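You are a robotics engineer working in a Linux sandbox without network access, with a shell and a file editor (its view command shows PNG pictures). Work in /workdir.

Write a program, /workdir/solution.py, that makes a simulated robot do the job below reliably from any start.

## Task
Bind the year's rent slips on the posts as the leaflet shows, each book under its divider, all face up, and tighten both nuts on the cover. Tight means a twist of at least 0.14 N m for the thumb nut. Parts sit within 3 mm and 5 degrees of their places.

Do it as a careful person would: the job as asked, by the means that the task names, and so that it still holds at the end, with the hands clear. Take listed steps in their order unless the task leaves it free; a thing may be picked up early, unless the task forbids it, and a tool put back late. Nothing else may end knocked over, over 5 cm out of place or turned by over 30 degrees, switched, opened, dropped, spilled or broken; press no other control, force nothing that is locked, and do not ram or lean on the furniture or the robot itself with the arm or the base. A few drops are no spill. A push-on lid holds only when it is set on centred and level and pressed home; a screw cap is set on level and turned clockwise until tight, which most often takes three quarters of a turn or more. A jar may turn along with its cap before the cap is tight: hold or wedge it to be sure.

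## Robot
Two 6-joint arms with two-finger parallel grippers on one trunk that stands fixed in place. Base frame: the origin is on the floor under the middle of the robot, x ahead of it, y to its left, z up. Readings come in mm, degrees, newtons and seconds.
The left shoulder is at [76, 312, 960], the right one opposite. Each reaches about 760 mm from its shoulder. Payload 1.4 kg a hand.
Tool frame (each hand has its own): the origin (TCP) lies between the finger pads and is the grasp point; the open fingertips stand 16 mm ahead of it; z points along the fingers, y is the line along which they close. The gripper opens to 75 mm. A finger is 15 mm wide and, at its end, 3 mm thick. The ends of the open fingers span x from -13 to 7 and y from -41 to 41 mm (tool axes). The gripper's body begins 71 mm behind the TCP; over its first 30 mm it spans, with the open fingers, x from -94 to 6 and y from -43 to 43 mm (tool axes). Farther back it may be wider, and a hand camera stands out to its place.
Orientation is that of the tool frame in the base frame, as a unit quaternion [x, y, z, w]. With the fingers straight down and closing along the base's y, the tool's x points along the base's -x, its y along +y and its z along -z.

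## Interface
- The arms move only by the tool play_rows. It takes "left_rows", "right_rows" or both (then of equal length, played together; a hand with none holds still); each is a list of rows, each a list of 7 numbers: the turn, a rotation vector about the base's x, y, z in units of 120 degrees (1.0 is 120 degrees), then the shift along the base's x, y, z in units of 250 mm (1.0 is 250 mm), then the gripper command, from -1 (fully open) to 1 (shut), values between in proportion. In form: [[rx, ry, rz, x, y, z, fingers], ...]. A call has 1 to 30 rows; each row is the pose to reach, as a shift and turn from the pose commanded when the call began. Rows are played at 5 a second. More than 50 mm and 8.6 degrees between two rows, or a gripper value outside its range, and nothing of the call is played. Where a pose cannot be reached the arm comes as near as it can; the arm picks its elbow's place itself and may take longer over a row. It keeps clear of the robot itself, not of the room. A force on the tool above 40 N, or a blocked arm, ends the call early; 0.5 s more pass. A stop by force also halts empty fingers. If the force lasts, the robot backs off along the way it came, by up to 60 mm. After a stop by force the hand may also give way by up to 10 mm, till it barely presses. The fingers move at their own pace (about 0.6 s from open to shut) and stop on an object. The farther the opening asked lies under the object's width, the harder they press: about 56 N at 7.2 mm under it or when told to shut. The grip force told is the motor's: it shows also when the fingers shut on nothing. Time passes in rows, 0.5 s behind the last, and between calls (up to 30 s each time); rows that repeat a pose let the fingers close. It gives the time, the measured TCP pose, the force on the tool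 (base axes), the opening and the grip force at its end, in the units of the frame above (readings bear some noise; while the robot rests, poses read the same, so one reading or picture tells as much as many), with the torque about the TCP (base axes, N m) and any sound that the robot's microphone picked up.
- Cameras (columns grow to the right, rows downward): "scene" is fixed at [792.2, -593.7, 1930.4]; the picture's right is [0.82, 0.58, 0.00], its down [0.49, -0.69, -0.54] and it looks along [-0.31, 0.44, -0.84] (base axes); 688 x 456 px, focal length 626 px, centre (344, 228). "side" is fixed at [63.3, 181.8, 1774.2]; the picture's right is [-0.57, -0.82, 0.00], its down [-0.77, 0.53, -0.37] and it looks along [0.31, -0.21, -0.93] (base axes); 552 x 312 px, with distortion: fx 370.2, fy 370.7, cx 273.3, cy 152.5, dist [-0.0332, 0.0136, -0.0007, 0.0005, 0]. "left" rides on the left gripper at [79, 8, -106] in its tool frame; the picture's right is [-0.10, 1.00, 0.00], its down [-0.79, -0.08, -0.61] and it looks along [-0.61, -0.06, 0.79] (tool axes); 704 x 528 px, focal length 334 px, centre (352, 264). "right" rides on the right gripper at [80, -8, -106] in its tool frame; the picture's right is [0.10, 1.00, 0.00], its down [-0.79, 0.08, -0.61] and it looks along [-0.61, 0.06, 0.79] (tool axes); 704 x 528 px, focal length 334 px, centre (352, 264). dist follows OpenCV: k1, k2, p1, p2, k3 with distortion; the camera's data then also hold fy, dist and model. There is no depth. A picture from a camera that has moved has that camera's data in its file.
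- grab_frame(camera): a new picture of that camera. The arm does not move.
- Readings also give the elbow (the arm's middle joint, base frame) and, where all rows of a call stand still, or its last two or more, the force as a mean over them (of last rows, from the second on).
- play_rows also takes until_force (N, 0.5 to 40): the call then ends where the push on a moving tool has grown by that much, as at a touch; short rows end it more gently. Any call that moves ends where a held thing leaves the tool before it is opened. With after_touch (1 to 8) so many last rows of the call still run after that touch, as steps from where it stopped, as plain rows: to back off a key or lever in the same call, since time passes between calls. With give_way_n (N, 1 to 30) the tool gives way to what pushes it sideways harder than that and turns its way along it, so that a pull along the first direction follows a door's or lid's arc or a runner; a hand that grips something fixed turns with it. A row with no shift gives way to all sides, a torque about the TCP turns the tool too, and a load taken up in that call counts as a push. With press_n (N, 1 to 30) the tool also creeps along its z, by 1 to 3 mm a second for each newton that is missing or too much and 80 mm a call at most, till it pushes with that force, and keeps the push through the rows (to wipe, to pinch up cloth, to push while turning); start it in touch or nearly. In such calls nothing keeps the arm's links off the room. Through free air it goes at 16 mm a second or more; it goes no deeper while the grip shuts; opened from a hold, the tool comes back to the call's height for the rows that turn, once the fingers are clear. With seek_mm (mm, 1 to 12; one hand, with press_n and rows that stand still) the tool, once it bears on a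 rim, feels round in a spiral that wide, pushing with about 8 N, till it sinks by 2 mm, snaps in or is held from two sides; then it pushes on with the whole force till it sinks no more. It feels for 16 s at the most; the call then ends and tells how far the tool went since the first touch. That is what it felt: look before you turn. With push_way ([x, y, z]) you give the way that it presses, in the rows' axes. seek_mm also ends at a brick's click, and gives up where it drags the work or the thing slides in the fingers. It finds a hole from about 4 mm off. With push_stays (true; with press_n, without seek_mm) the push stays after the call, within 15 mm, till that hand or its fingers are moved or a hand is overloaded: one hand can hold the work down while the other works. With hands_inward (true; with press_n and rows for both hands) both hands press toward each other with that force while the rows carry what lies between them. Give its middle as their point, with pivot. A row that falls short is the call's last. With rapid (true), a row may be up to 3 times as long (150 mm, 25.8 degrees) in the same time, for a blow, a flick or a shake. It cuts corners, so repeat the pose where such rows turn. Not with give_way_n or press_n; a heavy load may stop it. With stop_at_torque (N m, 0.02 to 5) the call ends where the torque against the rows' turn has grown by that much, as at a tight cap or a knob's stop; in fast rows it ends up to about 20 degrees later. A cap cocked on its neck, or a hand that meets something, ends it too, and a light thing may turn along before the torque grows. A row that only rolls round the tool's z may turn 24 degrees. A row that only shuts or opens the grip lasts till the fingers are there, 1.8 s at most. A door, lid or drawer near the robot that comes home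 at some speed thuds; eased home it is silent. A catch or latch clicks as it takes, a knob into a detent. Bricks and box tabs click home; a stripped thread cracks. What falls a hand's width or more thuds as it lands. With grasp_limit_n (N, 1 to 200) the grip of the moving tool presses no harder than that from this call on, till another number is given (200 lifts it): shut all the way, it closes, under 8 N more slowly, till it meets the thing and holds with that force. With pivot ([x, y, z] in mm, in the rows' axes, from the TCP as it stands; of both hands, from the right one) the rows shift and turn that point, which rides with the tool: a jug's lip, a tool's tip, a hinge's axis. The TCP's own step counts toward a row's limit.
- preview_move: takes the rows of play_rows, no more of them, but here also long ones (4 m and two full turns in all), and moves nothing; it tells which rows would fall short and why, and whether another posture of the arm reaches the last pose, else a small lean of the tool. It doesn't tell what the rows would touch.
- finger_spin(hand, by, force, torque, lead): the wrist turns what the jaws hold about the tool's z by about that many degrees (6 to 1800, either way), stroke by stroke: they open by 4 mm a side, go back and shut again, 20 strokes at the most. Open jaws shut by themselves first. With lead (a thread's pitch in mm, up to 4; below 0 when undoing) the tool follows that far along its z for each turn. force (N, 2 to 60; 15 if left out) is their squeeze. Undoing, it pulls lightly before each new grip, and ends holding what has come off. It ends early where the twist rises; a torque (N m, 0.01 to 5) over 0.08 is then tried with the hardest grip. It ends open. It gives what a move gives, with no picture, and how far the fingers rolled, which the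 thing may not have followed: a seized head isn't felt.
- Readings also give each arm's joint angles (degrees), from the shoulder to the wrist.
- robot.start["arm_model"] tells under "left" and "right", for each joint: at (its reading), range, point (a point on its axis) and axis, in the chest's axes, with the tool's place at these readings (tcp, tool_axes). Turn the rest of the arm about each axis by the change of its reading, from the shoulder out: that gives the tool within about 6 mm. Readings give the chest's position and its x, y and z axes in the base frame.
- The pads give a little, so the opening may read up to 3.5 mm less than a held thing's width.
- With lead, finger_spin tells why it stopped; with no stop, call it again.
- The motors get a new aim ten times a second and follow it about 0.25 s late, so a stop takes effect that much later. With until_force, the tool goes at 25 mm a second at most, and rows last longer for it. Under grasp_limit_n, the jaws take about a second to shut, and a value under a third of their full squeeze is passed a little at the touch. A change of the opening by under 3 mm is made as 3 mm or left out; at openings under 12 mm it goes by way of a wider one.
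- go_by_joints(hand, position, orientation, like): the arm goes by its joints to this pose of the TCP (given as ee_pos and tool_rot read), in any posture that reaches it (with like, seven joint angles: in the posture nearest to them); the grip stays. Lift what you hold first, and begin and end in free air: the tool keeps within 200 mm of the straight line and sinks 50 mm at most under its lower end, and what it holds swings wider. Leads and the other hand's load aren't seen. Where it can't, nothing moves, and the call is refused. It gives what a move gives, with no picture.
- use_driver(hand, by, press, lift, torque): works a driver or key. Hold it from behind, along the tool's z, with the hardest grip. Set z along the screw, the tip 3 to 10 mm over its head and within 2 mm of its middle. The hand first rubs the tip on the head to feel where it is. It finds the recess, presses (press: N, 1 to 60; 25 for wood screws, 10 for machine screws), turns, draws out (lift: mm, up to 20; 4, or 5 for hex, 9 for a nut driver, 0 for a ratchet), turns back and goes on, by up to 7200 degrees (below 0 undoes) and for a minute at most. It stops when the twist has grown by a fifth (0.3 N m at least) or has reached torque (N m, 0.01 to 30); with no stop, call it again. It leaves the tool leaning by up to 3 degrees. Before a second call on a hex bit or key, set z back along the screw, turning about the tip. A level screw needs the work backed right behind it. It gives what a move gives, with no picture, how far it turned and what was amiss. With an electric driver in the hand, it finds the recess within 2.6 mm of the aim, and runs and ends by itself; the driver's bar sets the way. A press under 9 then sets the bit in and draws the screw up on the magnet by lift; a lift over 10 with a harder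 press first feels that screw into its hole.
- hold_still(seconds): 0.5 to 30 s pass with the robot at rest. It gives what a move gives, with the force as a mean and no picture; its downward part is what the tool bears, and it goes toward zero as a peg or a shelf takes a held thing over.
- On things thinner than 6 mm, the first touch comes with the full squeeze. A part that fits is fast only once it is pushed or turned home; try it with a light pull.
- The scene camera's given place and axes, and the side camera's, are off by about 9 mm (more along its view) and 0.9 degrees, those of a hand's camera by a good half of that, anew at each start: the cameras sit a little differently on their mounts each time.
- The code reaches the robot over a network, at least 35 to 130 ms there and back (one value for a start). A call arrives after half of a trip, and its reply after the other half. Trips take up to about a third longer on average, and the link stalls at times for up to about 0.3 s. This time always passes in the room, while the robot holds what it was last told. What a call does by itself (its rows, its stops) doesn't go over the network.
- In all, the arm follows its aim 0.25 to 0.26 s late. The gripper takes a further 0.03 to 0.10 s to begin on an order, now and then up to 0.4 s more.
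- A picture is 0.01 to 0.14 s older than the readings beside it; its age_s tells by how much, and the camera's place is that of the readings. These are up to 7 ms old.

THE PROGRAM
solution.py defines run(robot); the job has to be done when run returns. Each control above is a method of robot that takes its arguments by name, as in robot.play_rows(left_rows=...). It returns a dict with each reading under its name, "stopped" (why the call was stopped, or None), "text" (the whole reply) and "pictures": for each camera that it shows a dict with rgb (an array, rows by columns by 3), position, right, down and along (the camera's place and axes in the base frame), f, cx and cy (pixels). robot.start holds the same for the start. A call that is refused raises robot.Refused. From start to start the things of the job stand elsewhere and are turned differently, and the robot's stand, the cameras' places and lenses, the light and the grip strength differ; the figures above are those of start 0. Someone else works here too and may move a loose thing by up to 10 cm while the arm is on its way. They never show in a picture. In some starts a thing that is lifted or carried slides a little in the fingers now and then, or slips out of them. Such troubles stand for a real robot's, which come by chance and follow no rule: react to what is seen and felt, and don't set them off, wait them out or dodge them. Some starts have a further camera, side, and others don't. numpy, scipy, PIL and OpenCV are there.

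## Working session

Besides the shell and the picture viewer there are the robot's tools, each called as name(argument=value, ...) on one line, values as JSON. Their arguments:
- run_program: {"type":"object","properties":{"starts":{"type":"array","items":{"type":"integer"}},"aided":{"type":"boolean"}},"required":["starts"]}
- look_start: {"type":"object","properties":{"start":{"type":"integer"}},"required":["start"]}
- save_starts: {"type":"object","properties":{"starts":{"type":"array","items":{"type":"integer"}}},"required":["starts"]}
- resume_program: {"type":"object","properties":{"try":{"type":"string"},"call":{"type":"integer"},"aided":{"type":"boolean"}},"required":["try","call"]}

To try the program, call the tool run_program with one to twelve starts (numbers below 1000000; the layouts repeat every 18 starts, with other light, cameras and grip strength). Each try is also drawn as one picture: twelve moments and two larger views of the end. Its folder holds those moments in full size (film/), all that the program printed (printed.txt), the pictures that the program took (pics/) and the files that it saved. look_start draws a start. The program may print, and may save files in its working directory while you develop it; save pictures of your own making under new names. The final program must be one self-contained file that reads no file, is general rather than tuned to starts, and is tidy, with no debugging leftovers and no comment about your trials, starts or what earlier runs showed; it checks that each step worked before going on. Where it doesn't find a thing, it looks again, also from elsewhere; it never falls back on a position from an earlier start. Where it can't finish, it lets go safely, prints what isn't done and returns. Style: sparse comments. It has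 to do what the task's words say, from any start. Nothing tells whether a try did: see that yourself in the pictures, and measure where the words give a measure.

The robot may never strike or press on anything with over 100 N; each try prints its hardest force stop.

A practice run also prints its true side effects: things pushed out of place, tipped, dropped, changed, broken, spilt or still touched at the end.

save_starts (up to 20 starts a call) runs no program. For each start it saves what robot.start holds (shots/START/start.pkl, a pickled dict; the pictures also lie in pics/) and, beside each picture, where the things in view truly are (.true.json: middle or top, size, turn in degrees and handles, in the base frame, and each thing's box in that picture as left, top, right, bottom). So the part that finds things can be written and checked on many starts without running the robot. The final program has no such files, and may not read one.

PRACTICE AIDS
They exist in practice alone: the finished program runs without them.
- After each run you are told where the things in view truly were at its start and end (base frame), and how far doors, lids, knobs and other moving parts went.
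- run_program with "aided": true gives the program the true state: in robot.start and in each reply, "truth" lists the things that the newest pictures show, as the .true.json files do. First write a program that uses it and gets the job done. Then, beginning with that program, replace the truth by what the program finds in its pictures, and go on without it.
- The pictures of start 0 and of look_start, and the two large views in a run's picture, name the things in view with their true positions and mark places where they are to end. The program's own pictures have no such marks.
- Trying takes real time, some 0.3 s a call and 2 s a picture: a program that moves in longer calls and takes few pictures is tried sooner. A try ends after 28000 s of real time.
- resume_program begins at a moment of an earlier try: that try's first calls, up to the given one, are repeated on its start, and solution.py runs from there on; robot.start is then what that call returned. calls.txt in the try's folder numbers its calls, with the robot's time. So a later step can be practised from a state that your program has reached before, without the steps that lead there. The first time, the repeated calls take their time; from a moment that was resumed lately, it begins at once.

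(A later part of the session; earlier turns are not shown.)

```bash
cd /workdir && cat dev/parts.py dev/hand.py
```

```text
from vis import *

TABLE_Z, BOARD_Z, RAISE, BASE_THICK, POST_HEIGHT = 730., 745., 8., 6., 59.
HALF = np.array([27., 63.])
HOLES = np.array([[16., -40, 0], [16., 40, 0]])
THICK = {'book': 8., 'divider': 3., 'cover': 5.}
COLOURS = ('yellow', 'green', 'blue', 'red')
LABELS = {'book': (-22.3, 4.3, -55.6, 55.6), 'cover': (-19.3, 3.3, -35., 35.)}


def grid(x0, x1, y0, y1, step=6.):
    xs, ys = (np.linspace(a, b, max(2, int((b - a) / step) + 1)) for a, b in ((x0, x1), (y0, y1)))
    return np.array([(x, y, 0) for x in xs for y in ys])


def block(x, y, a, b, low, high):
    return (x - a, y - b, low), (x + a, y + b, high)


def fence(x, y):
    return np.concatenate([e.P for e in Edges.box(None, -x, x, -y, y, step=8.)])


def cutout(shade, x0, x1, y0, y1):
    return [Edges(shade, e.P, e.T, -e.N) for e in Edges.box(shade, x0, x1, y0, y1, z=.35)]


class Plate(Thing):
    """A book, a divider or the cover; its frame lies in the middle of its top, the holes toward +x."""
    width, opening, squeeze = 54., 68., 35.
    leeway = np.array([5., 4.])
    askew, level = np.array([1., 1., .7, .7, .7, .4]), FLAT
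    attitudes = [rotvec(rot(slant) @ rz(turn)) for turn in (0, 180)
                 for slant in ((0, 0, 0), (40, 0, 0), (-40, 0, 0), (0, 25, 0), (0, -25, 0))]

    def __init__(self, kind, shade):
        self.kind, self.shade, self.thick = kind, shade, THICK[kind]
        x, y = HALF
        edges = Edges.box(shade, -x, x, -y, y, self.thick)
        face = grid(3 - x, x - 3, 3 - y, y - 3)
        looks = [('wood', fence(x + 12, y + 16), .25), (shade, fence(x + 6, y + 6), -.15)]
        if kind == 'divider':
            a, end = -x + x / 2 * COLOURS.index(shade), edges[0]
            beside = (end.P[:, 0] < a - 1.5) | (end.P[:, 0] > a + x / 2 + 1.5)
            edges[0] = Edges(shade, end.P[beside], end.T[beside], end.N[beside], self.thick)
            edges.append(Edges.line(shade, (a, -y - 10), (a + x / 2, -y - 10), self.thick))
            looks += [(shade, face, .85), ('paper', face, -.3), (shade, grid(a + 4, a + 10, -y - 7, -y - 3), .05)]
        else:
            x0, x1, y0, y1 = LABELS[kind]
            label = grid(x0 + 2, x1 - 2, y0 + 2, y1 - 2)
            rest = face[(face[:, 0] > x1 + 2) | (np.abs(face[:, 1]) > y1 + 4)]
            looks += [(shade, rest, .55), ('paper', label, .35), (shade, label, -.2)]
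            edges += cutout(shade, *LABELS[kind])
        if kind == 'book':
            for i in (0, 2, 3):
                edges[i].drop = 0 * edges[i].drop
        ends = (-y - 10 * (kind == 'divider'), y)
        self.corners = np.array([(a, b, c) for a in (-x, x) for b in ends for c in (0, -self.thick)])
        self.middle = -self.thick / 2 * UP
        body = Body(edges, [block(0, 0, x, y, -self.thick, 0)], looks)
        super().__init__(kind if kind == 'cover' else f'{shade} {kind}', body)

    def likeness(self, view, cam, pose):
        """How well the holes suit a pose, against the one turned halfway round."""
        holes, across = (view.at(view.mask(self.shade), view.pixel(cam.inv(pose(P)))).mean() for P in (HOLES, -HOLES))
        return 1 + .1 * (across - holes) * (self.kind == 'divider')


class Disc(Body):
    """A nut's look from any side: its outline, and the end of its bore that faces the eye."""

    def outline(self, eye):
        rays = unit(self.P - eye)
        across = np.linalg.svd(rays.mean(0)[None])[2][1:]
        P = self.P[cv2.convexHull(np.float32(100 * rays @ across.T), returnPoints=False).ravel()]
        steep = unit(eye)[2]
        radius, z = (3.1, 0) if steep > 0 else (3.6, -Nut.thick)
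        bore = Edges.ring('bore', radius, 16 * (abs(steep) > .35), z)
        return Edges(np.array(['brass'] * len(P) + ['bore'] * len(bore.P)), np.r_[P, bore.P],
                     np.r_[unit(np.roll(P, 1, 0) - np.roll(P, -1, 0)), bore.T], np.r_[unit(P - Nut.middle), bore.N])


class Nut(Thing):
    """A thumb nut: a knurled disc on a collar; its frame lies in the middle of its top."""
    thick, disc = 12., 9.
    middle = -disc / 2 * UP
    width, opening, squeeze = 21.6, 36., 25.
    leeway = np.array([2.5, 4.])
    askew = np.array([1., 1., .7, 1.5, 1.5, 1.5])
    level = np.array([1., 1., 0, 0, 0, 0])
    attitudes = [(0, 0, 0), (180, 0, 0)] + [rz(a) @ [tilt, 0, 0] for tilt in (45, 90, 135) for a in range(0, 360, 45)]

    def __init__(self):
        r = self.width / 2
        rings = [Edges.ring('brass', radius, 48, z) for radius, z in ((r, 0), (r + .02, -3), (r + .02, -6), (r, -9))]
        rings.append(Edges.ring('brass', 7.4, 24, -self.thick))
        face = np.concatenate([Edges.ring(None, radius, 12).P for radius in (6, 8.5)])
        looks = [('brass', face, 1.), ('brass', Edges.ring(None, 20, 24).P, -1.)]
        body = Disc(rings, [block(0, 0, 10, 10, -self.thick, 0)], looks)
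        self.corners = body.P[::4]
        super().__init__('nut', body, ways=self.level)

    def likeness(self, view, cam, pose):
        """How well the face that shows suits a pose: the top is plain, the other side has the collar's step."""
        steep = unit(pose.inv(cam.p))[2]
        if abs(steep) < .35:
            return .9
        spokes = np.stack([Edges.ring(None, r, 24, -self.disc * (steep < 0)).P for r in np.linspace(5.4, 9, 9)], 1)
        shine = view.at(view.img, view.pixel(cam.inv(pose(spokes))))[..., :2].mean(2)
        stepped = np.clip((np.median(np.ptp(shine, axis=1) / (shine.mean(1) + 20)) - .06) / .08, 0, 1)
        return 1 - .6 * (stepped if steep > 0 else 1 - stepped)


def binder_body():
    """The base with its posts, and the cleats that hold it."""
    edges = Edges.box('dark', -29, 29, -65, 65, BASE_THICK) + cutout('dark', 8.7, 23, -55, 55)
    boxes = [block(0, 0, 29, 65, -BASE_THICK, 0)] + [block(x, y, 2.5, 2.5, 0, POST_HEIGHT) for x, y, _ in HOLES]
    cleats = [(x, y, 5.9, 9.9) for x in (-35.4, 35.4) for y in (-45, 45)] + [(0, y, 11.9, 5.9) for y in (-71.4, 71.4)]
    for x, y, a, b in cleats:
        outward = [x, y * (x == 0), 0]
        edges += [e for e in Edges.box('rib', x - a, x + a, y - b, y + b, 5, -1, 2.5) if e.N[0] @ outward >= 0]
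        boxes.append(block(x, y, a, b, -BASE_THICK, -1))
    looks = [('dark', grid(-26, 5, -62, 62), .65), ('paper', grid(-20, 0, -30, 30), -.5),
             ('wood', fence(50, 86), .25), ('wood', grid(-26, 26, -62, 62), -.4), ('wood', fence(35, 71), .1)]
    return Body(edges, boxes, looks)


def board_body():
    """The board with its end rails and pegs."""
    depth = BOARD_Z - TABLE_Z
    edges = [Edges.line('wood', (160 * s, -320 * s), (160 * s, 320 * s), depth, step=6) for s in (1, -1)]
    boxes = [block(0, 0, 158.5, 330, -depth, -.3)] + [block(0, y, 160, 4, 0, 8) for y in (-326, 326)]
    return Body(edges, boxes + [block(110, y, 2, 2, 0, 7) for y in (-45, -85)])


def rest_body():
    """The two ribs that a plate lies on."""
    return Body([e for y in (-53, 53) for e in Edges.box('rib', -23, 23, y - 4, y + 4, RAISE)],
                [block(0, y, 22, 3, -RAISE, -.3) for y in (-53, 53)],
                [('rib', np.concatenate([grid(-20, 20, y - 2, y + 2) for y in (-53, 53)]) - 3 * UP, .5)])


class Plan:
    """A picture laid flat on a level plane."""
    CORNER, STEP, SIZE = np.array([120., -620.]), 3., (230, 400)

    def __init__(self, view, cam, z):
        i, j = np.indices(self.SIZE)
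        Q = cam.inv(np.dstack([self.CORNER[0] + self.STEP * i, self.CORNER[1] + self.STEP * j, z + 0 * i]))
        self.view, self.z = view, z
        self.uv = np.where(Q[..., 2:] > 20, view.pixel(Q), -9.)

    def mask(self, shade):
        return self.view.at(self.view.mask(shade) * (1 - self.view.hidden), self.uv)

    def best(self, body, yaws, board=None):
        """The pose at which a body's looks match best, short of the leaflet, and how well (about 1 at best)."""
        masks = {shade: self.mask(shade) for shade, _, _ in body.looks}
        rows = None if board is None else int((board.p[0] + 175 - self.CORNER[0]) / self.STEP)
        top, half = (-np.inf, None), 36
        for yaw in yaws:
            kernels = {shade: np.zeros((2 * half + 1,) * 2, np.float32) for shade in masks}
            for shade, P, weight in body.looks:
                i, j, _ = (P @ rz(yaw).T / self.STEP + half).round().astype(int).T
                np.add.at(kernels[shade], (i, j), weight / len(P))
            score = sum(cv2.filter2D(masks[s], -1, kernels[s], borderType=cv2.BORDER_CONSTANT) for s in masks)
            score = cv2.GaussianBlur(score, (0, 0), .8)[:rows]
            if score.max() > top[0]:
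                spot = self.CORNER + self.STEP * np.array(np.unravel_index(score.argmax(), score.shape))
                top = float(score.max()), Pose([*spot, self.z], rz(yaw))
        return top
from kin import *
from parts import *

DOWN = np.diag([-1., 1., -1.])
OPEN = 75.
FRICTION = np.array([.3, .9, .5, .35, .42, .33])
TIPS = np.array([(-7.5, 0, 15.3), (7, 0, 16.3)])
FINGER = np.array([(-46.7, .36, -41.9), (-19.4, .15, -1.6), (-5.05, 0, 14.5), (5.64, .74, 16), (6.43, 2.66, 16),
                   (6.95, 7.72, -14), (7, 10.94, -21), (7.3, 23.6, -52)])
FINGER_HULLS = ([(7, 0, 16), (7, 3, 16), (-5, 0, 14.5), (7.5, 0, -16), (7.5, 8, -16), (-30, 0, -16)],
                [(7.5, 0, -16), (7.5, 8, -16), (-30, 0, -16), (7.5, 24, -54), (7.5, 24, -70), (6, 0, -70), (-70, 0, -70)])
PALM = [(6, -42, -64), (6, 42, -64), (-10, -50, -100), (-10, 50, -100)]


class Mishap(Exception):
    """A step went wrong and may be tried again."""


def facing(yaw, pitch=0.):
    return rz(yaw) @ DOWN @ rot([0, pitch, 0])


@functools.cache
def gripper_points(gap):
    """Points on the underside of the fingers, the palm and the camera."""
    heights, rears, thicks = np.transpose([(-45, -58, 21), (-30, -45, 15), (-16, -35, 8.5), (-2, -24, 5.5),
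                                           (7, -16, 4), (15.3, -7.5, 3), (16.3, 7, 3)])
    fingers = [(x, side * (gap / 2 + y), z) for z in (*np.linspace(-45, 15.3, 18), 16.3) for side in (-1, 1)
               for x in np.linspace(np.interp(z, heights, rears), 7, 4) for y in (0, np.interp(z, heights, thicks))]
    camera = [(x, y, z) for x, z in ((62, -104), (74, -92), (89, -97), (98, -112)) for y in range(-24, 25, 8)]
    return np.concatenate([fingers, grid(-94, 6, -43, 43, 14) - 71 * UP, grid(-97, -85, -43, 43) - 55 * UP, camera])


def fingers_body(gap):
    P, T, N = [], [], []
    for side in (-1, 1):
        line = (FINGER + [0, gap / 2, 0]) * [1, side, 1]
        for i, n in ((0, 10), (1, 8), (3, 2), (4, 12), (6, 10)):
            P += [line[i] + s * (line[i + 1] - line[i]) for s in (np.arange(n) + .5) / n]
            T += [unit(line[i + 1] - line[i])] * n
            N += [[.7, 0, .7] if i == 3 else [0, side * np.sign(i - 3), 0]] * n
    return Body([Edges('finger', np.array(P), np.array(T), np.array(N, float))])


class Hand:
    """An arm with its gripper and camera. Poses are true ones: the readings, corrected by the latest look."""

    def __init__(self, robot, name):
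        self.robot, self.name, self.chain = robot, name, Chain(robot.start, name)
        self.arm = Arm(self.chain)
        self.note(robot.start)
        self.aim, self.opening, self.error = self.read, OPEN, np.zeros(6)
        self.mount = self.nominal = self.read.inv @ View(robot.start['pictures'][name]).given
        self.calibrated, self.load, self.held, self.gain, self.failed = False, None, None, None, []

    def note(self, reply):
        self.read = Pose(reply[self.name + '_ee_pos'], Rot.from_quat(reply[self.name + '_tool_rot']).as_matrix())
        self.gap, self.reply = reply[self.name + '_finger_gap'], reply

    @property
    def q(self):
        return self.chain.inverse(self.read)[0]

    @property
    def pose(self):
        return self.arm.forward(self.q).stepped(self.error)

    @property
    def camera(self):
        return self.pose @ self.mount

    def joints(self, pose):
        return self.arm.inverse(pose.stepped(-self.error))[0]

    def slack(self, pose):
        return self.arm.slack(pose)

    def heading(self, point):
        return bearing(point[:2] - self.chain.base[:2])

    def within_reach(self, pose, margin=3.):
        """The pose, drawn toward the arm's foot or away from the crossbar as far as needed."""
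        inward = unit(np.r_[self.chain.base[:2] - pose.p[:2], 0])
        tries = (pose.shifted(d * way) for d in range(0, 200, 4) for way in (inward, np.array([1., 0, 0])))
        return next((p for p in tries if self.slack(p) >= margin), pose)

    def play(self, aims, **options):
        """Plays commanded poses; tells whether all of them were played."""
        command = float(np.clip(1 - 2 * self.opening / OPEN, -1, 1))
        for i in range(0, len(aims), 30):
            rows = [[*map(float, rotvec(a.R @ self.aim.R.T) / 120), *map(float, (a.p - self.aim.p) / 250), command]
                    for a in aims[i:i + 30]]
            self.note(self.robot.play_rows(**{self.name + '_rows': rows}, **options))
            short = self.reply['stopped'] or 'out of reach' in self.reply['text']
            self.aim = self.read if short else aims[i:i + 30][-1]
            if short:
                log('STOP', self.reply['stopped'], self.reply[self.name + '_wrist_force'])
            if self.load is not None and self.gap < self.load.width - 12:
                raise Mishap(f'the {self.load.name} slipped out of the fingers')
            if short:
                return False
        return True

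    def run(self, qs, **options):
        """Plays commanded joint angles, with rows put in between where a step is too long."""
        aims, last, pace = [], self.aim, 3 if options.get('rapid') else 1
        for q in qs:
            q = np.clip(q, self.chain.limits[:, 0] + .3, self.chain.limits[:, 1] - .3)
            pose = self.chain.forward(q)
            far, turn = last.gap(pose)
            n = int(max(far / 46, turn / 8) / pace) + 1
            aims += [last.toward(pose, (i + 1) / n) for i in range(n)]
            last = pose
        return self.play(aims, **options)

    def follow(self, qs, **options):
        """Moves through joint angles, leading each joint by its friction."""
        last, aims = self.q, []
        lead = np.clip(self.chain.inverse(self.aim)[0] - last, -FRICTION, FRICTION)
        for q in qs:
            lead = np.clip(lead + 5 * (q - last), -FRICTION, FRICTION)
            aims.append(q + lead)
            last = q
        return self.run(aims, **options)

    def glide(self, *goals, step=20., **options):
        """Moves in straight lines, easing into the last goal."""
        poses, last = [], self.pose
        for goal in goals:
            far, turn = last.gap(goal)
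            n = int(max(far / step, turn / 6)) + 1
            poses += [last.toward(goal, (i + 1) / n) for i in range(n)]
            last = goal
        poses[-1:] = [(poses[-2] if len(poses) > 1 else self.pose).toward(last, s) for s in (.6, .9, 1.)]
        return self.follow([self.joints(p) for p in poses], **options)

    def travel(self, goal, floor):
        """Goes by joints, with the fingers above the height floor on the way."""
        qs, self.error = [self.q], np.zeros(6)
        for pose in (self.pose, goal):
            if pose.p[2] < floor - 5:
                qs.append(self.joints(self.within_reach(Pose([*pose.p[:2], floor], pose.R))))
        qs.append(self.joints(goal))
        path = []
        for a, b in zip(qs, qs[1:]):
            dense = np.linspace(a, b, 9)
            poses = [self.chain.forward(q) for q in dense]
            far, turn = 8 * np.max([p.gap(o) for p, o in zip(poses, poses[1:])], 0)
            path += list(np.linspace(a, b, int(max(far / 36, turn / 7)) + 2)[1:])
        before = path[-2] if len(path) > 1 else qs[0]
        if self.follow(path[:-1] + [before + s * (path[-1] - before) for s in (.6, .9, 1.)]):
            self.check_aim()

    def check_aim(self):
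        """In free air the arm rests within its friction of the aim; if not, the aim is set anew."""
        if (np.abs(self.chain.inverse(self.aim)[0] - self.q) > 1.5 * FRICTION + .6).any():
            log('AIM', self.chain.inverse(self.aim)[0] - self.q)
            self.aim = self.read
            self.note(self.robot.go_by_joints(hand=self.name, position=self.read.p.tolist(),
                                              orientation=Rot.from_matrix(self.read.R).as_quat().tolist(),
                                              like=self.reply[self.name + '_joint angles']))

    def rise(self, height):
        self.glide(self.within_reach(self.pose.shifted(max(height - self.pose.p[2], 0) * UP)), step=15)

    def grip(self, opening, **options):
        self.opening = opening
        self.play([self.aim] * 2, **options)
        return self.gap

    def release(self):
        load, self.load = self.load, None
        self.grip(load.opening)

    def look(self):
        """A picture from the hand's camera, with the gripper marked as hidden."""
        view = View(self.robot.grab_frame(camera=self.name)['pictures'][self.name], self.gain)
        self.gain, self.read = view.gain, view.given @ self.nominal.inv
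        if not self.calibrated and self.gap > 60:
            self.calibrate(view)
        margin, to_cam = 4 if self.calibrated else 30, self.mount.inv
        for side in (-1, 1):
            for hull in FINGER_HULLS:
                view.hide(to_cam((np.array(hull) + [0, self.gap / 2, 0]) * [1, side, 1]), margin)
        view.hide(to_cam(PALM), margin)
        return view

    def calibrate(self, view):
        """Finds how the camera really sits on the hand from the outline of the fingers."""
        body, dark = fingers_body(self.gap), view.mask('finger')
        g = np.arange(-13.5, 13.6, 1.5)
        shifts = np.array([(x, y, z) for x in g for y in g for z in g[::2]])
        score = -.02 * (shifts ** 2).sum(1)
        for P, weight in ((body.P - 1.5 * body.N, 1), (body.P + 2.5 * body.N, -1)):
            score += weight * view.at(dark, view.pixel(self.nominal.inv(P) - shifts[:, None])).sum(1)
        cam = Pose(self.nominal(shifts[score.argmax()]), self.nominal.R)
        fit = Fit(view, cam, [Thing('fingers', body, Pose())], spread=(4, 4, 4, .3, .3, .3), reaches=(8, 5, 3, 2))
        if fit.share > .6:
            self.mount, self.calibrated = fit.cam, True

    def correct(self, cam, sure):
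        tool = cam @ self.mount.inv
        if sure:
            self.arm.learn(self.q, tool)
        self.error = self.arm.forward(self.q).step_to(tool)
```

```bash
cd /workdir && cat dev/desk.py dev/carry.py
```

```text
from hand import *

CLEAR = BOARD_Z + BASE_THICK + POST_HEIGHT + 42


class Unfinished(Exception):
    """The job cannot go on."""


class Desk:
    """What is known of the board and the things on it, kept up to date from the pictures."""

    def __init__(self, robot):
        self.robot = robot
        self.hands = [Hand(robot, name) for name in ('left', 'right')]
        self.plates = [Plate(kind, c) for c in COLOURS for kind in ('book', 'divider')] + [Plate('cover', 'dark')]
        self.nuts = [Nut(), Nut()]
        self.binder = Thing('binder', binder_body())
        self.board = Thing('board', board_body(), ways=np.array([1., 0, 0, 0, 0, .2]))
        self.rests, self.stack, self.working = [], [], None

    @property
    def things(self):
        loads = [hand.load for hand in self.hands]
        return [t for t in (self.binder, self.board, *self.plates, *self.nuts, *self.rests)
                if t.pose is not None and t not in loads]

    @property
    def free_rests(self):
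        lying = [t.pose.p for t in self.things if t in self.plates and t not in self.stack]
        return [r for r in self.rests if all((np.abs(r.pose.inv(p)[:2]) > 2 * HALF - 4).any() for p in lying)]

    @property
    def marks(self):
        unseen = set(self.stack[:-1] + self.rests) - set(self.free_rests)
        return [t for t in self.things if t not in unseen]

    def blocked(self, P, *without):
        """Whether any of these points lies in or under something."""
        if P[:, 2].min() < TABLE_Z + .3:
            return True
        eye = P.mean(0) + 1e4 * UP
        for thing in self.things:
            if thing not in without and (thing is self.board or norm(thing.pose.p[:2] - eye[:2]) < 220):
                if thing.body.covers(thing.pose.inv(eye), thing.pose.inv(P), 2., 1.).any():
                    return True
        return False

    def use(self, hand):
        """Moves the other hand out of the way."""
        if self.working not in (None, hand):
            self.park(self.working)
        self.working = hand

    def park(self, hand):
        hand.travel(Pose(hand.arm.shift + [260, np.sign(hand.chain.base[1]) * 460, 950], DOWN), CLEAR + 20)
        if self.working is hand:
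            self.working = None

    def picture(self, camera):
        return View(self.robot.grab_frame(camera=camera)['pictures'][camera])

    def spot(self, view, cam, thing, yaws=range(-180, 180, 10)):
        """How well, and where, a thing shows best in a view if it lies flat."""
        hidden = view.hidden.copy()
        if thing in self.nuts:
            for other in self.things:
                if other in self.plates + self.nuts and other is not thing:
                    view.hide(cam.inv(other.pose(other.corners)), 2)
        top = BOARD_Z + (BASE_THICK if thing is self.binder else thing.thick + RAISE * (thing in self.plates))
        plan = Plan(view, cam, top - 4 * (thing in self.nuts))
        score, pose = plan.best(thing.body, [0] if thing in self.nuts else yaws, self.board.pose)
        view.hidden = hidden
        return score, Pose([*pose.p[:2], top], pose.R)

    def overview(self, view, cam):
        """Adds the things that are still missing and show well in a view."""
        missing = [t for t in (self.binder, *self.plates, *self.nuts) if t.pose is None]
        for thing in missing:
            score, pose = self.spot(view, cam, thing, range(-8, 9, 4))
            log(thing.name, score, pose.p)
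            if score > (.45 if thing in self.nuts else .7):
                thing.pose = pose
            if self.binder.pose is None:
                return
            self.board.pose = self.binder.pose @ Pose([-8, 0, -BASE_THICK])
        found = [t for t in missing if t.pose is not None and t not in self.nuts]
        marks = self.marks
        if found:
            fit = Fit(view, cam, marks, [t.ways * t.give for t in marks], (9, 9, 9, .9, .9, .9), reaches=(5, 3, 2))
        for thing in found:
            thing.pose = fit.poses[thing]
            if thing is self.binder:
                thing.give, self.board.pose = 0., thing.pose @ Pose([-8, 0, -BASE_THICK])
            else:
                self.rests.append(Thing('rest', rest_body(), thing.pose.shifted(-thing.thick * UP), 4.))

    def weigh_load(self, hand, view):
        """Finds how the load sits in the hand, and hides it in the view."""
        load = Thing('load', hand.load.body, hand.pose @ hand.held)
        give = (3, 3, 3, 5, 5, 3) if hand.load in self.plates else (1.5, 1.5, .5, .7, .7, 0)
        fits = []
        for reaches in ((3, 2, 2), (7, 3, 2), (24, 12, 6, 3, 2)):
            if not fits or fits[-1].share < .85:
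                fits.append(Fit(view, hand.camera, [load], give, reaches=reaches))
        fit = max(fits, key=lambda f: f.count)
        trace('inhand', fit)
        if fit.share > .5:
            hand.held = hand.pose.inv @ fit.poses[load]
        view.hide((hand.mount.inv @ hand.held)(hand.load.corners), 4)

    def find_camera(self, hand, gives):
        """Fits a hand's camera to its picture, near where the arm is thought to be and then farther from there."""
        view, marks, known = hand.view, self.marks, len(hand.arm.looks)
        expected = hand.arm.forward(hand.q).stepped(hand.error / 2) @ hand.mount
        best = None
        for span in (0, 2, 5) if known else (12, 6):
            cam = sweep(view, expected, marks, span) if span else expected
            spread = (25, 25, 10, 5, 5, 4) if not known else (6, 6, 5, 1.2, 1.2, 1.2) if span or known < 3 else (3, 3, 3, .5, .5, .5)
            fit = Fit(view, cam, marks, gives, spread, self.stack[:-1], (24, 14, 7, 3, 2) if span else (14, 7, 3, 2))
            far, turn = expected.gap(fit.cam)
            if (known < 3 or far < 20 and turn < 3) and (best is None or fit.count > best.count):
                best = fit
            trace('fit', best or fit)
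            if best and best.share > .7:
                break
        return best if best and best.count > 40 and best.share > .5 else None

    def observe(self, hand, loose=()):
        """Looks with a hand's camera: finds how its load sits, where the hand truly is, and where loose things lie."""
        hand.view = hand.look()
        if hand.load is not None:
            self.weigh_load(hand, hand.view)
        marks = self.marks
        fit = self.find_camera(hand, [t.ways * (max(t.give, 6.) if t in loose else t.give) for t in marks])
        if fit is None:
            return None
        hand.correct(fit.cam, fit.count > 300 and fit.share > .75)
        for thing in marks:
            count, share = fit.support(thing)
            free = thing.ways > 0
            give = (fit.doubts[thing][free] / thing.ways[free]).max() + .0012 * norm(thing.pose.p - fit.cam.p)
            if count > 15 and share > .5 and (thing in loose or give < .8 * thing.give):
                thing.pose, thing.give = fit.poses[thing], give
        return fit

    def visit(self, point, height=150.):
        """Brings a hand's camera over a point; gives the hand, which has not looked yet."""
        options = []
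        for hand in self.hands:
            for pitch in (10, -5, -20):
                for turn in (-80, -40, 0, 40, 80):
                    wanted = Pose([*point[:2], BOARD_Z + height], facing(hand.heading(point) + turn, pitch))
                    pose = hand.within_reach(wanted, 6)
                    if hand.slack(pose) > 3:
                        effort = norm(pose.p - wanted.p) + .6 * abs(pitch - 10) + 15 * (hand is not self.working)
                        options.append((effort + .1 * pose.gap(hand.pose)[1], hand, pose))
        if not options:
            return None
        _, hand, pose = min(options, key=lambda o: o[0])
        self.use(hand)
        hand.opening = OPEN
        hand.travel(pose, CLEAR + 20)
        return hand

    def survey(self):
        """Finds the binder and the parts, and each hand's true place."""
        for hand in self.hands:
            self.park(hand)
        for view in (self.picture('scene'), View(self.robot.start['pictures']['scene'])):
            self.overview(view, view.given)
        for y in (0, -150, 150):
            if self.binder.pose is None and (hand := self.visit(np.array([450., y]), 220)):
                self.overview(hand.look(), hand.camera)
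        if self.binder.pose is None:
            raise Unfinished('the binder was not found')
        for rest in self.rests:
            rest.pose.R = self.binder.pose.R
        for hand, yaw in zip(self.hands[::-1], (90, -90)):
            self.use(hand)
            hand.travel(hand.within_reach(self.binder.pose @ Pose([0, 0, 150], facing(yaw)), 12), CLEAR + 20)
            self.observe(hand)
            self.observe(hand)
            for other in self.hands:
                other.arm.shift = other.arm.shift if other.arm.looks else hand.arm.shift

    def inspect(self, hand, thing, guess):
        """Works out from a hand's last picture how a thing near the pose guess lies, at whatever slant."""
        view, cam, best = hand.view, hand.camera, (0, None)
        for turn in thing.attitudes:
            trial = Thing(thing.name, thing.body, guess @ Pose().turned(turn, thing.middle))
            fit = Fit(view, cam, [trial], 15 * thing.askew, reaches=(24, 14, 7, 3, 2, 2))
            score = fit.count * fit.share * thing.likeness(view, cam, fit.poses[trial])
            if fit.share > .55 and score > best[0]:
                best = score, fit.poses[trial]
        log('inspect', thing.name, best[0], best[1] and pr(self.binder.pose.inv @ best[1]), best[1] and best[1].tilt)
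        if best[0] > 28:
            thing.pose, thing.give, thing.ways = best[1], 3., thing.askew
        return best[0] > 28

    def sights(self):
        """Views of the table from one place after another."""
        if self.working is not None:
            self.observe(self.working)
            yield self.working.view, self.working.camera
        for camera in ('scene', 'side'):
            if camera in self.robot.start['pictures']:
                if self.working is not None:
                    self.park(self.working)
                view, marks = self.picture(camera), self.marks
                yield view, Fit(view, sweep(view, view.given, marks, 3), marks, 0, (9, 9, 9, .9, .9, .9), reaches=(7, 3, 2)).cam
        for x, y in ((0, 0), (-100, -200), (100, -200), (100, 200), (-100, 200), (-180, 0), (0, -380), (0, 380)):
            hand = self.visit(self.board.pose([x, y, 0]), 230)
            if hand:
                self.observe(hand)
                yield hand.view, hand.camera

    def guesses(self, thing, last):
        if last is not None:
            yield last
        for view, cam in self.sights():
            score, guess = self.spot(view, cam, thing)
            log('locate', thing.name, score, guess.p)
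            if score > .35:
                yield guess

    def locate(self, thing):
        """Finds from close by how a thing lies, where it was last seen or wherever else it shows."""
        last, thing.pose = thing.pose, None
        for guess in self.guesses(thing, last):
            for _ in range(2):
                point = guess.p
                hand = self.visit(point, 110)
                if hand is None:
                    break
                self.observe(hand)
                score, guess = self.spot(hand.view, hand.camera, thing)
                if score < .3:
                    break
                if norm(guess.p - point) < 50 and self.inspect(hand, thing, guess):
                    return
        raise Unfinished(f'the {thing.name} was not found')
from desk import *


def tips_at(point, R):
    """The tool's pose that has the fingertips centred over a point and their lowest corner at its height."""
    tips = TIPS @ R.T
    return Pose(point - np.r_[tips[:, :2].mean(0), tips[:, 2].min()], R)


def opening_for(thing, grasp):
    """The fingers open wider where they close across a plate at a slant."""
    return OPEN if isinstance(thing, Plate) and abs(grasp.R[1, 1]) > .1 else thing.opening


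def squared(thing, grasp):
    """A grasp as it is once the fingers have turned the thing square to their pads."""
    across = grasp.R[:, 1]
    square = unit(across * ([1, 0, 0] if isinstance(thing, Plate) else [1, 1, 0]))
    axis = np.cross(across, square)
    turned = grasp.turned(angle(across, square) * axis / max(norm(axis), 1e-9), grasp(TIPS.mean(0)))
    return turned.shifted(-square * (turned.p @ square))


def lift_to_clear(desk, thing, pose, most):
    """By how much a grasp must be raised for the fingers to stay off other things; None if by more than most."""
    P = pose(np.concatenate([gripper_points(gap) for gap in (thing.opening + 4, thing.width)]))
    return next((h for h in np.arange(0, most + .1, 1.5) if not desk.blocked(P + h * UP, thing)), None)


def strain(hand, *poses):
    """A cost that grows near the arm's full stretch, where it moves less exactly, and near grasps that failed."""
    if any(hand.slack(p) < 3 for p in poses):
        return np.inf
    cost = 100 / min(hand.arm.inverse(p)[1] for p in poses)
    for failed in hand.failed:
        far, turn = failed.gap(poses[0])
        cost += (far < 35) * (12 * (turn < 18) + 8 * (angle(failed.R[2], poses[0].R[2]) < 6))
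    return cost


def pick(desk, hand, thing, grasp):
    """Takes a thing with the tool at grasp in its frame; gives False if it lies otherwise than planned."""
    planned = thing.pose
    desk.use(hand)
    hand.opening = OPEN
    hand.travel(hand.within_reach((planned @ grasp).shifted(70 * UP)), CLEAR)
    for height in (22, 0):
        fit = desk.observe(hand, [thing])
        log('over', thing.name, fit and fit.support(thing), (planned.inv @ thing.pose).p)
        if height and (not fit or fit.support(thing)[1] < .55):
            thing.pose = None
            return False
        far, turn = planned.gap(thing.pose)
        if far > 14 or turn > 8 or hand.slack(thing.pose @ grasp) < 0:
            hand.rise(CLEAR)
            return False
        hand.opening = opening_for(thing, grasp)
        hand.glide(hand.within_reach((thing.pose @ grasp).shifted(height * UP), 1), step=12 if height else 5)
    near_floor = lift_to_clear(desk, thing, (thing.pose @ grasp).shifted(-1.5 * UP), 0) is None
    trim = -1.5 * near_floor * UP
    for attempt in range(5):
        fit = desk.observe(hand, [thing])
        if fit and fit.support(thing)[1] < .45:
            thing.pose = None
            raise Mishap(f'the {thing.name} moved under the fingers')
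        goal = thing.pose @ grasp
        off = hand.pose.p - goal.p
        across = (off * [1, 1, 0]) @ goal.R[:, :2]
        log('pick', thing.name, across, off[2], near_floor, fit and fit.support(thing))
        centred, blocked = (np.abs(across) < thing.leeway).all(), off[2] > 5
        if centred and -3.5 < off[2] < 2 - .5 * near_floor + min(attempt, 2):
            break
        if attempt == 4 or attempt and centred and blocked:
            hand.failed.append(goal)
            raise Mishap(f'the fingers did not get round the {thing.name}')
        trim = np.clip(trim - .7 * off * [1, 1, not blocked], -6, 6)
        hand.glide(hand.pose.shifted(14 * UP), goal.shifted(trim + 12 * UP), goal.shifted(trim), step=5)
    if abs(hand.grip(0, grasp_limit_n=thing.squeeze) - thing.width) > .2 * thing.width:
        thing.pose = None
        hand.failed.append(goal)
        raise Mishap(f'the grip on the {thing.name} failed')
    for rest in desk.rests:
        if thing in desk.plates and rest.give > 3 and norm(rest.pose.p[:2] - thing.pose.p[:2]) < 8:
            rest.pose.p[:2], rest.give = thing.pose.p[:2], 1.
    hand.load, hand.held = thing, squared(thing, thing.pose.inv @ hand.pose).inv
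    lifted = hand.pose.shifted((25 + max(BOARD_Z - thing.pose(thing.corners)[:, 2].min(), 0)) * UP)
    over = desk.board.pose(np.clip(desk.board.pose.inv(thing.pose.p), [-125, -290, -99], [125, 290, 99]))
    hand.glide(hand.within_reach(lifted), hand.within_reach(lifted.shifted(over - thing.pose.p)), step=8)
    desk.observe(hand)
    return True


def put_down(desk, hand, spot):
    """Lays the load down at a pose."""
    thing = hand.load
    hand.travel(hand.within_reach((spot @ hand.held.inv).shifted(25 * UP)), CLEAR)
    desk.observe(hand)
    low = spot.shifted((lift_to_clear(desk, thing, spot @ hand.held.inv, 9) or 0) * UP)
    hand.glide(hand.within_reach(low @ hand.held.inv, 1), step=5)
    desk.observe(hand)
    hand.glide(hand.within_reach((low @ hand.held.inv).shifted(-UP), 1), step=3)
    thing.pose, thing.give, thing.ways = hand.pose @ hand.held, 6., thing.askew
    thing.pose.p[2] = spot.p[2]
    hand.release()
    hand.rise(CLEAR)


class Descent:
    """Lowers a load along one line, always in the same way, so that what a look finds can be corrected.

    Heights are those of the load over the pose entry, at which its holes just meet the tips of the posts.
    """

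    def __init__(self, desk, hand, entry, holes):
        self.desk, self.hand, self.entry, self.holes = desk, hand, entry, holes
        hand.travel(hand.within_reach(entry.shifted(28 * UP) @ hand.held.inv), CLEAR)
        desk.observe(hand)
        if hand.slack(entry @ hand.held.inv) < 0:
            raise Mishap(f'the {hand.load.name} sits badly in the hand')
        self.line = hand.chain.forward(hand.joints(entry @ hand.held.inv))
        self.lead = FRICTION * np.where(self.q(-5) > self.q(5) - .02, 1, -1)
        self.z = (entry.inv @ hand.pose @ hand.held).p[2]
        self.off = self.miss = None

    def q(self, z):
        return self.hand.chain.inverse(self.line.shifted(z * UP))[0]

    def approach(self, z):
        back = self.q(20) - self.lead - .6 * np.sign(self.lead)
        way = [self.q(h) + self.lead for h in np.r_[19, np.linspace(15, z, 6)]]
        self.hand.run([self.q(max(self.z, 16)), back, back, self.q(21), *way])
        self.z = z

    def to(self, z, step=2.):
        """Goes on to height z; tells how far the hand stays above its aim."""
        lead = self.lead if z < self.z else self.lead * [1, -1, -1, -1, 1, 1]
        self.hand.run([self.q(h) + lead for h in np.linspace(self.z, z, int(abs(z - self.z) / step) + 2)[1:]])
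        self.z = z
        return self.hand.read.p[2] - self.line.p[2] - z

    def look(self):
        """How far the load's holes are from the entry."""
        self.desk.observe(self.hand)
        self.off = self.entry.inv @ self.hand.pose @ self.hand.held
        self.miss = self.off(self.holes) - self.holes
        log('z', round(self.z), self.miss.ravel(), rotvec(self.off.R))
        return self.miss

    def enter(self, sink):
        """Gets the holes over the posts by sink millimetres; after a miss it tries the likeliest spot that is left."""
        spots = grid(-3.5, 3.5, -3.5, 3.5, .25)[:, :2]

        def near(point, spread):
            return np.exp(-((spots - point) ** 2).sum(1) / (2 * spread ** 2))

        belief, toward = near(0, .9) + .1 * near(0, 2.), np.zeros(2)
        for attempt in range(20):
            self.approach(5)
            miss = self.look()
            turn = rotvec(self.off.R)
            centre = (self.hand.read @ self.hand.held)(self.holes.mean(0)) - self.z * UP
            if np.linalg.norm(miss[:, :2] - toward, axis=1).max() < 1. + .02 * attempt:
                self.to(self.z - miss[:, 2].max() - 7)
                if self.look()[:, 2].max() < -sink:
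                    return
                belief *= 1 - .75 * near(miss[:, :2].mean(0), .8)
                toward = spots[belief.argmax()]
                self.to(10, 4)
            shift = (miss.mean(0) - [*toward, 5]) * [1, 1, .6]
            gain = .7 if attempt else 1.
            self.line = self.line.turned(-gain * turn, centre).shifted(-gain * self.entry.R @ shift)
        raise Mishap(f'the {self.hand.load.name} did not go on')
```

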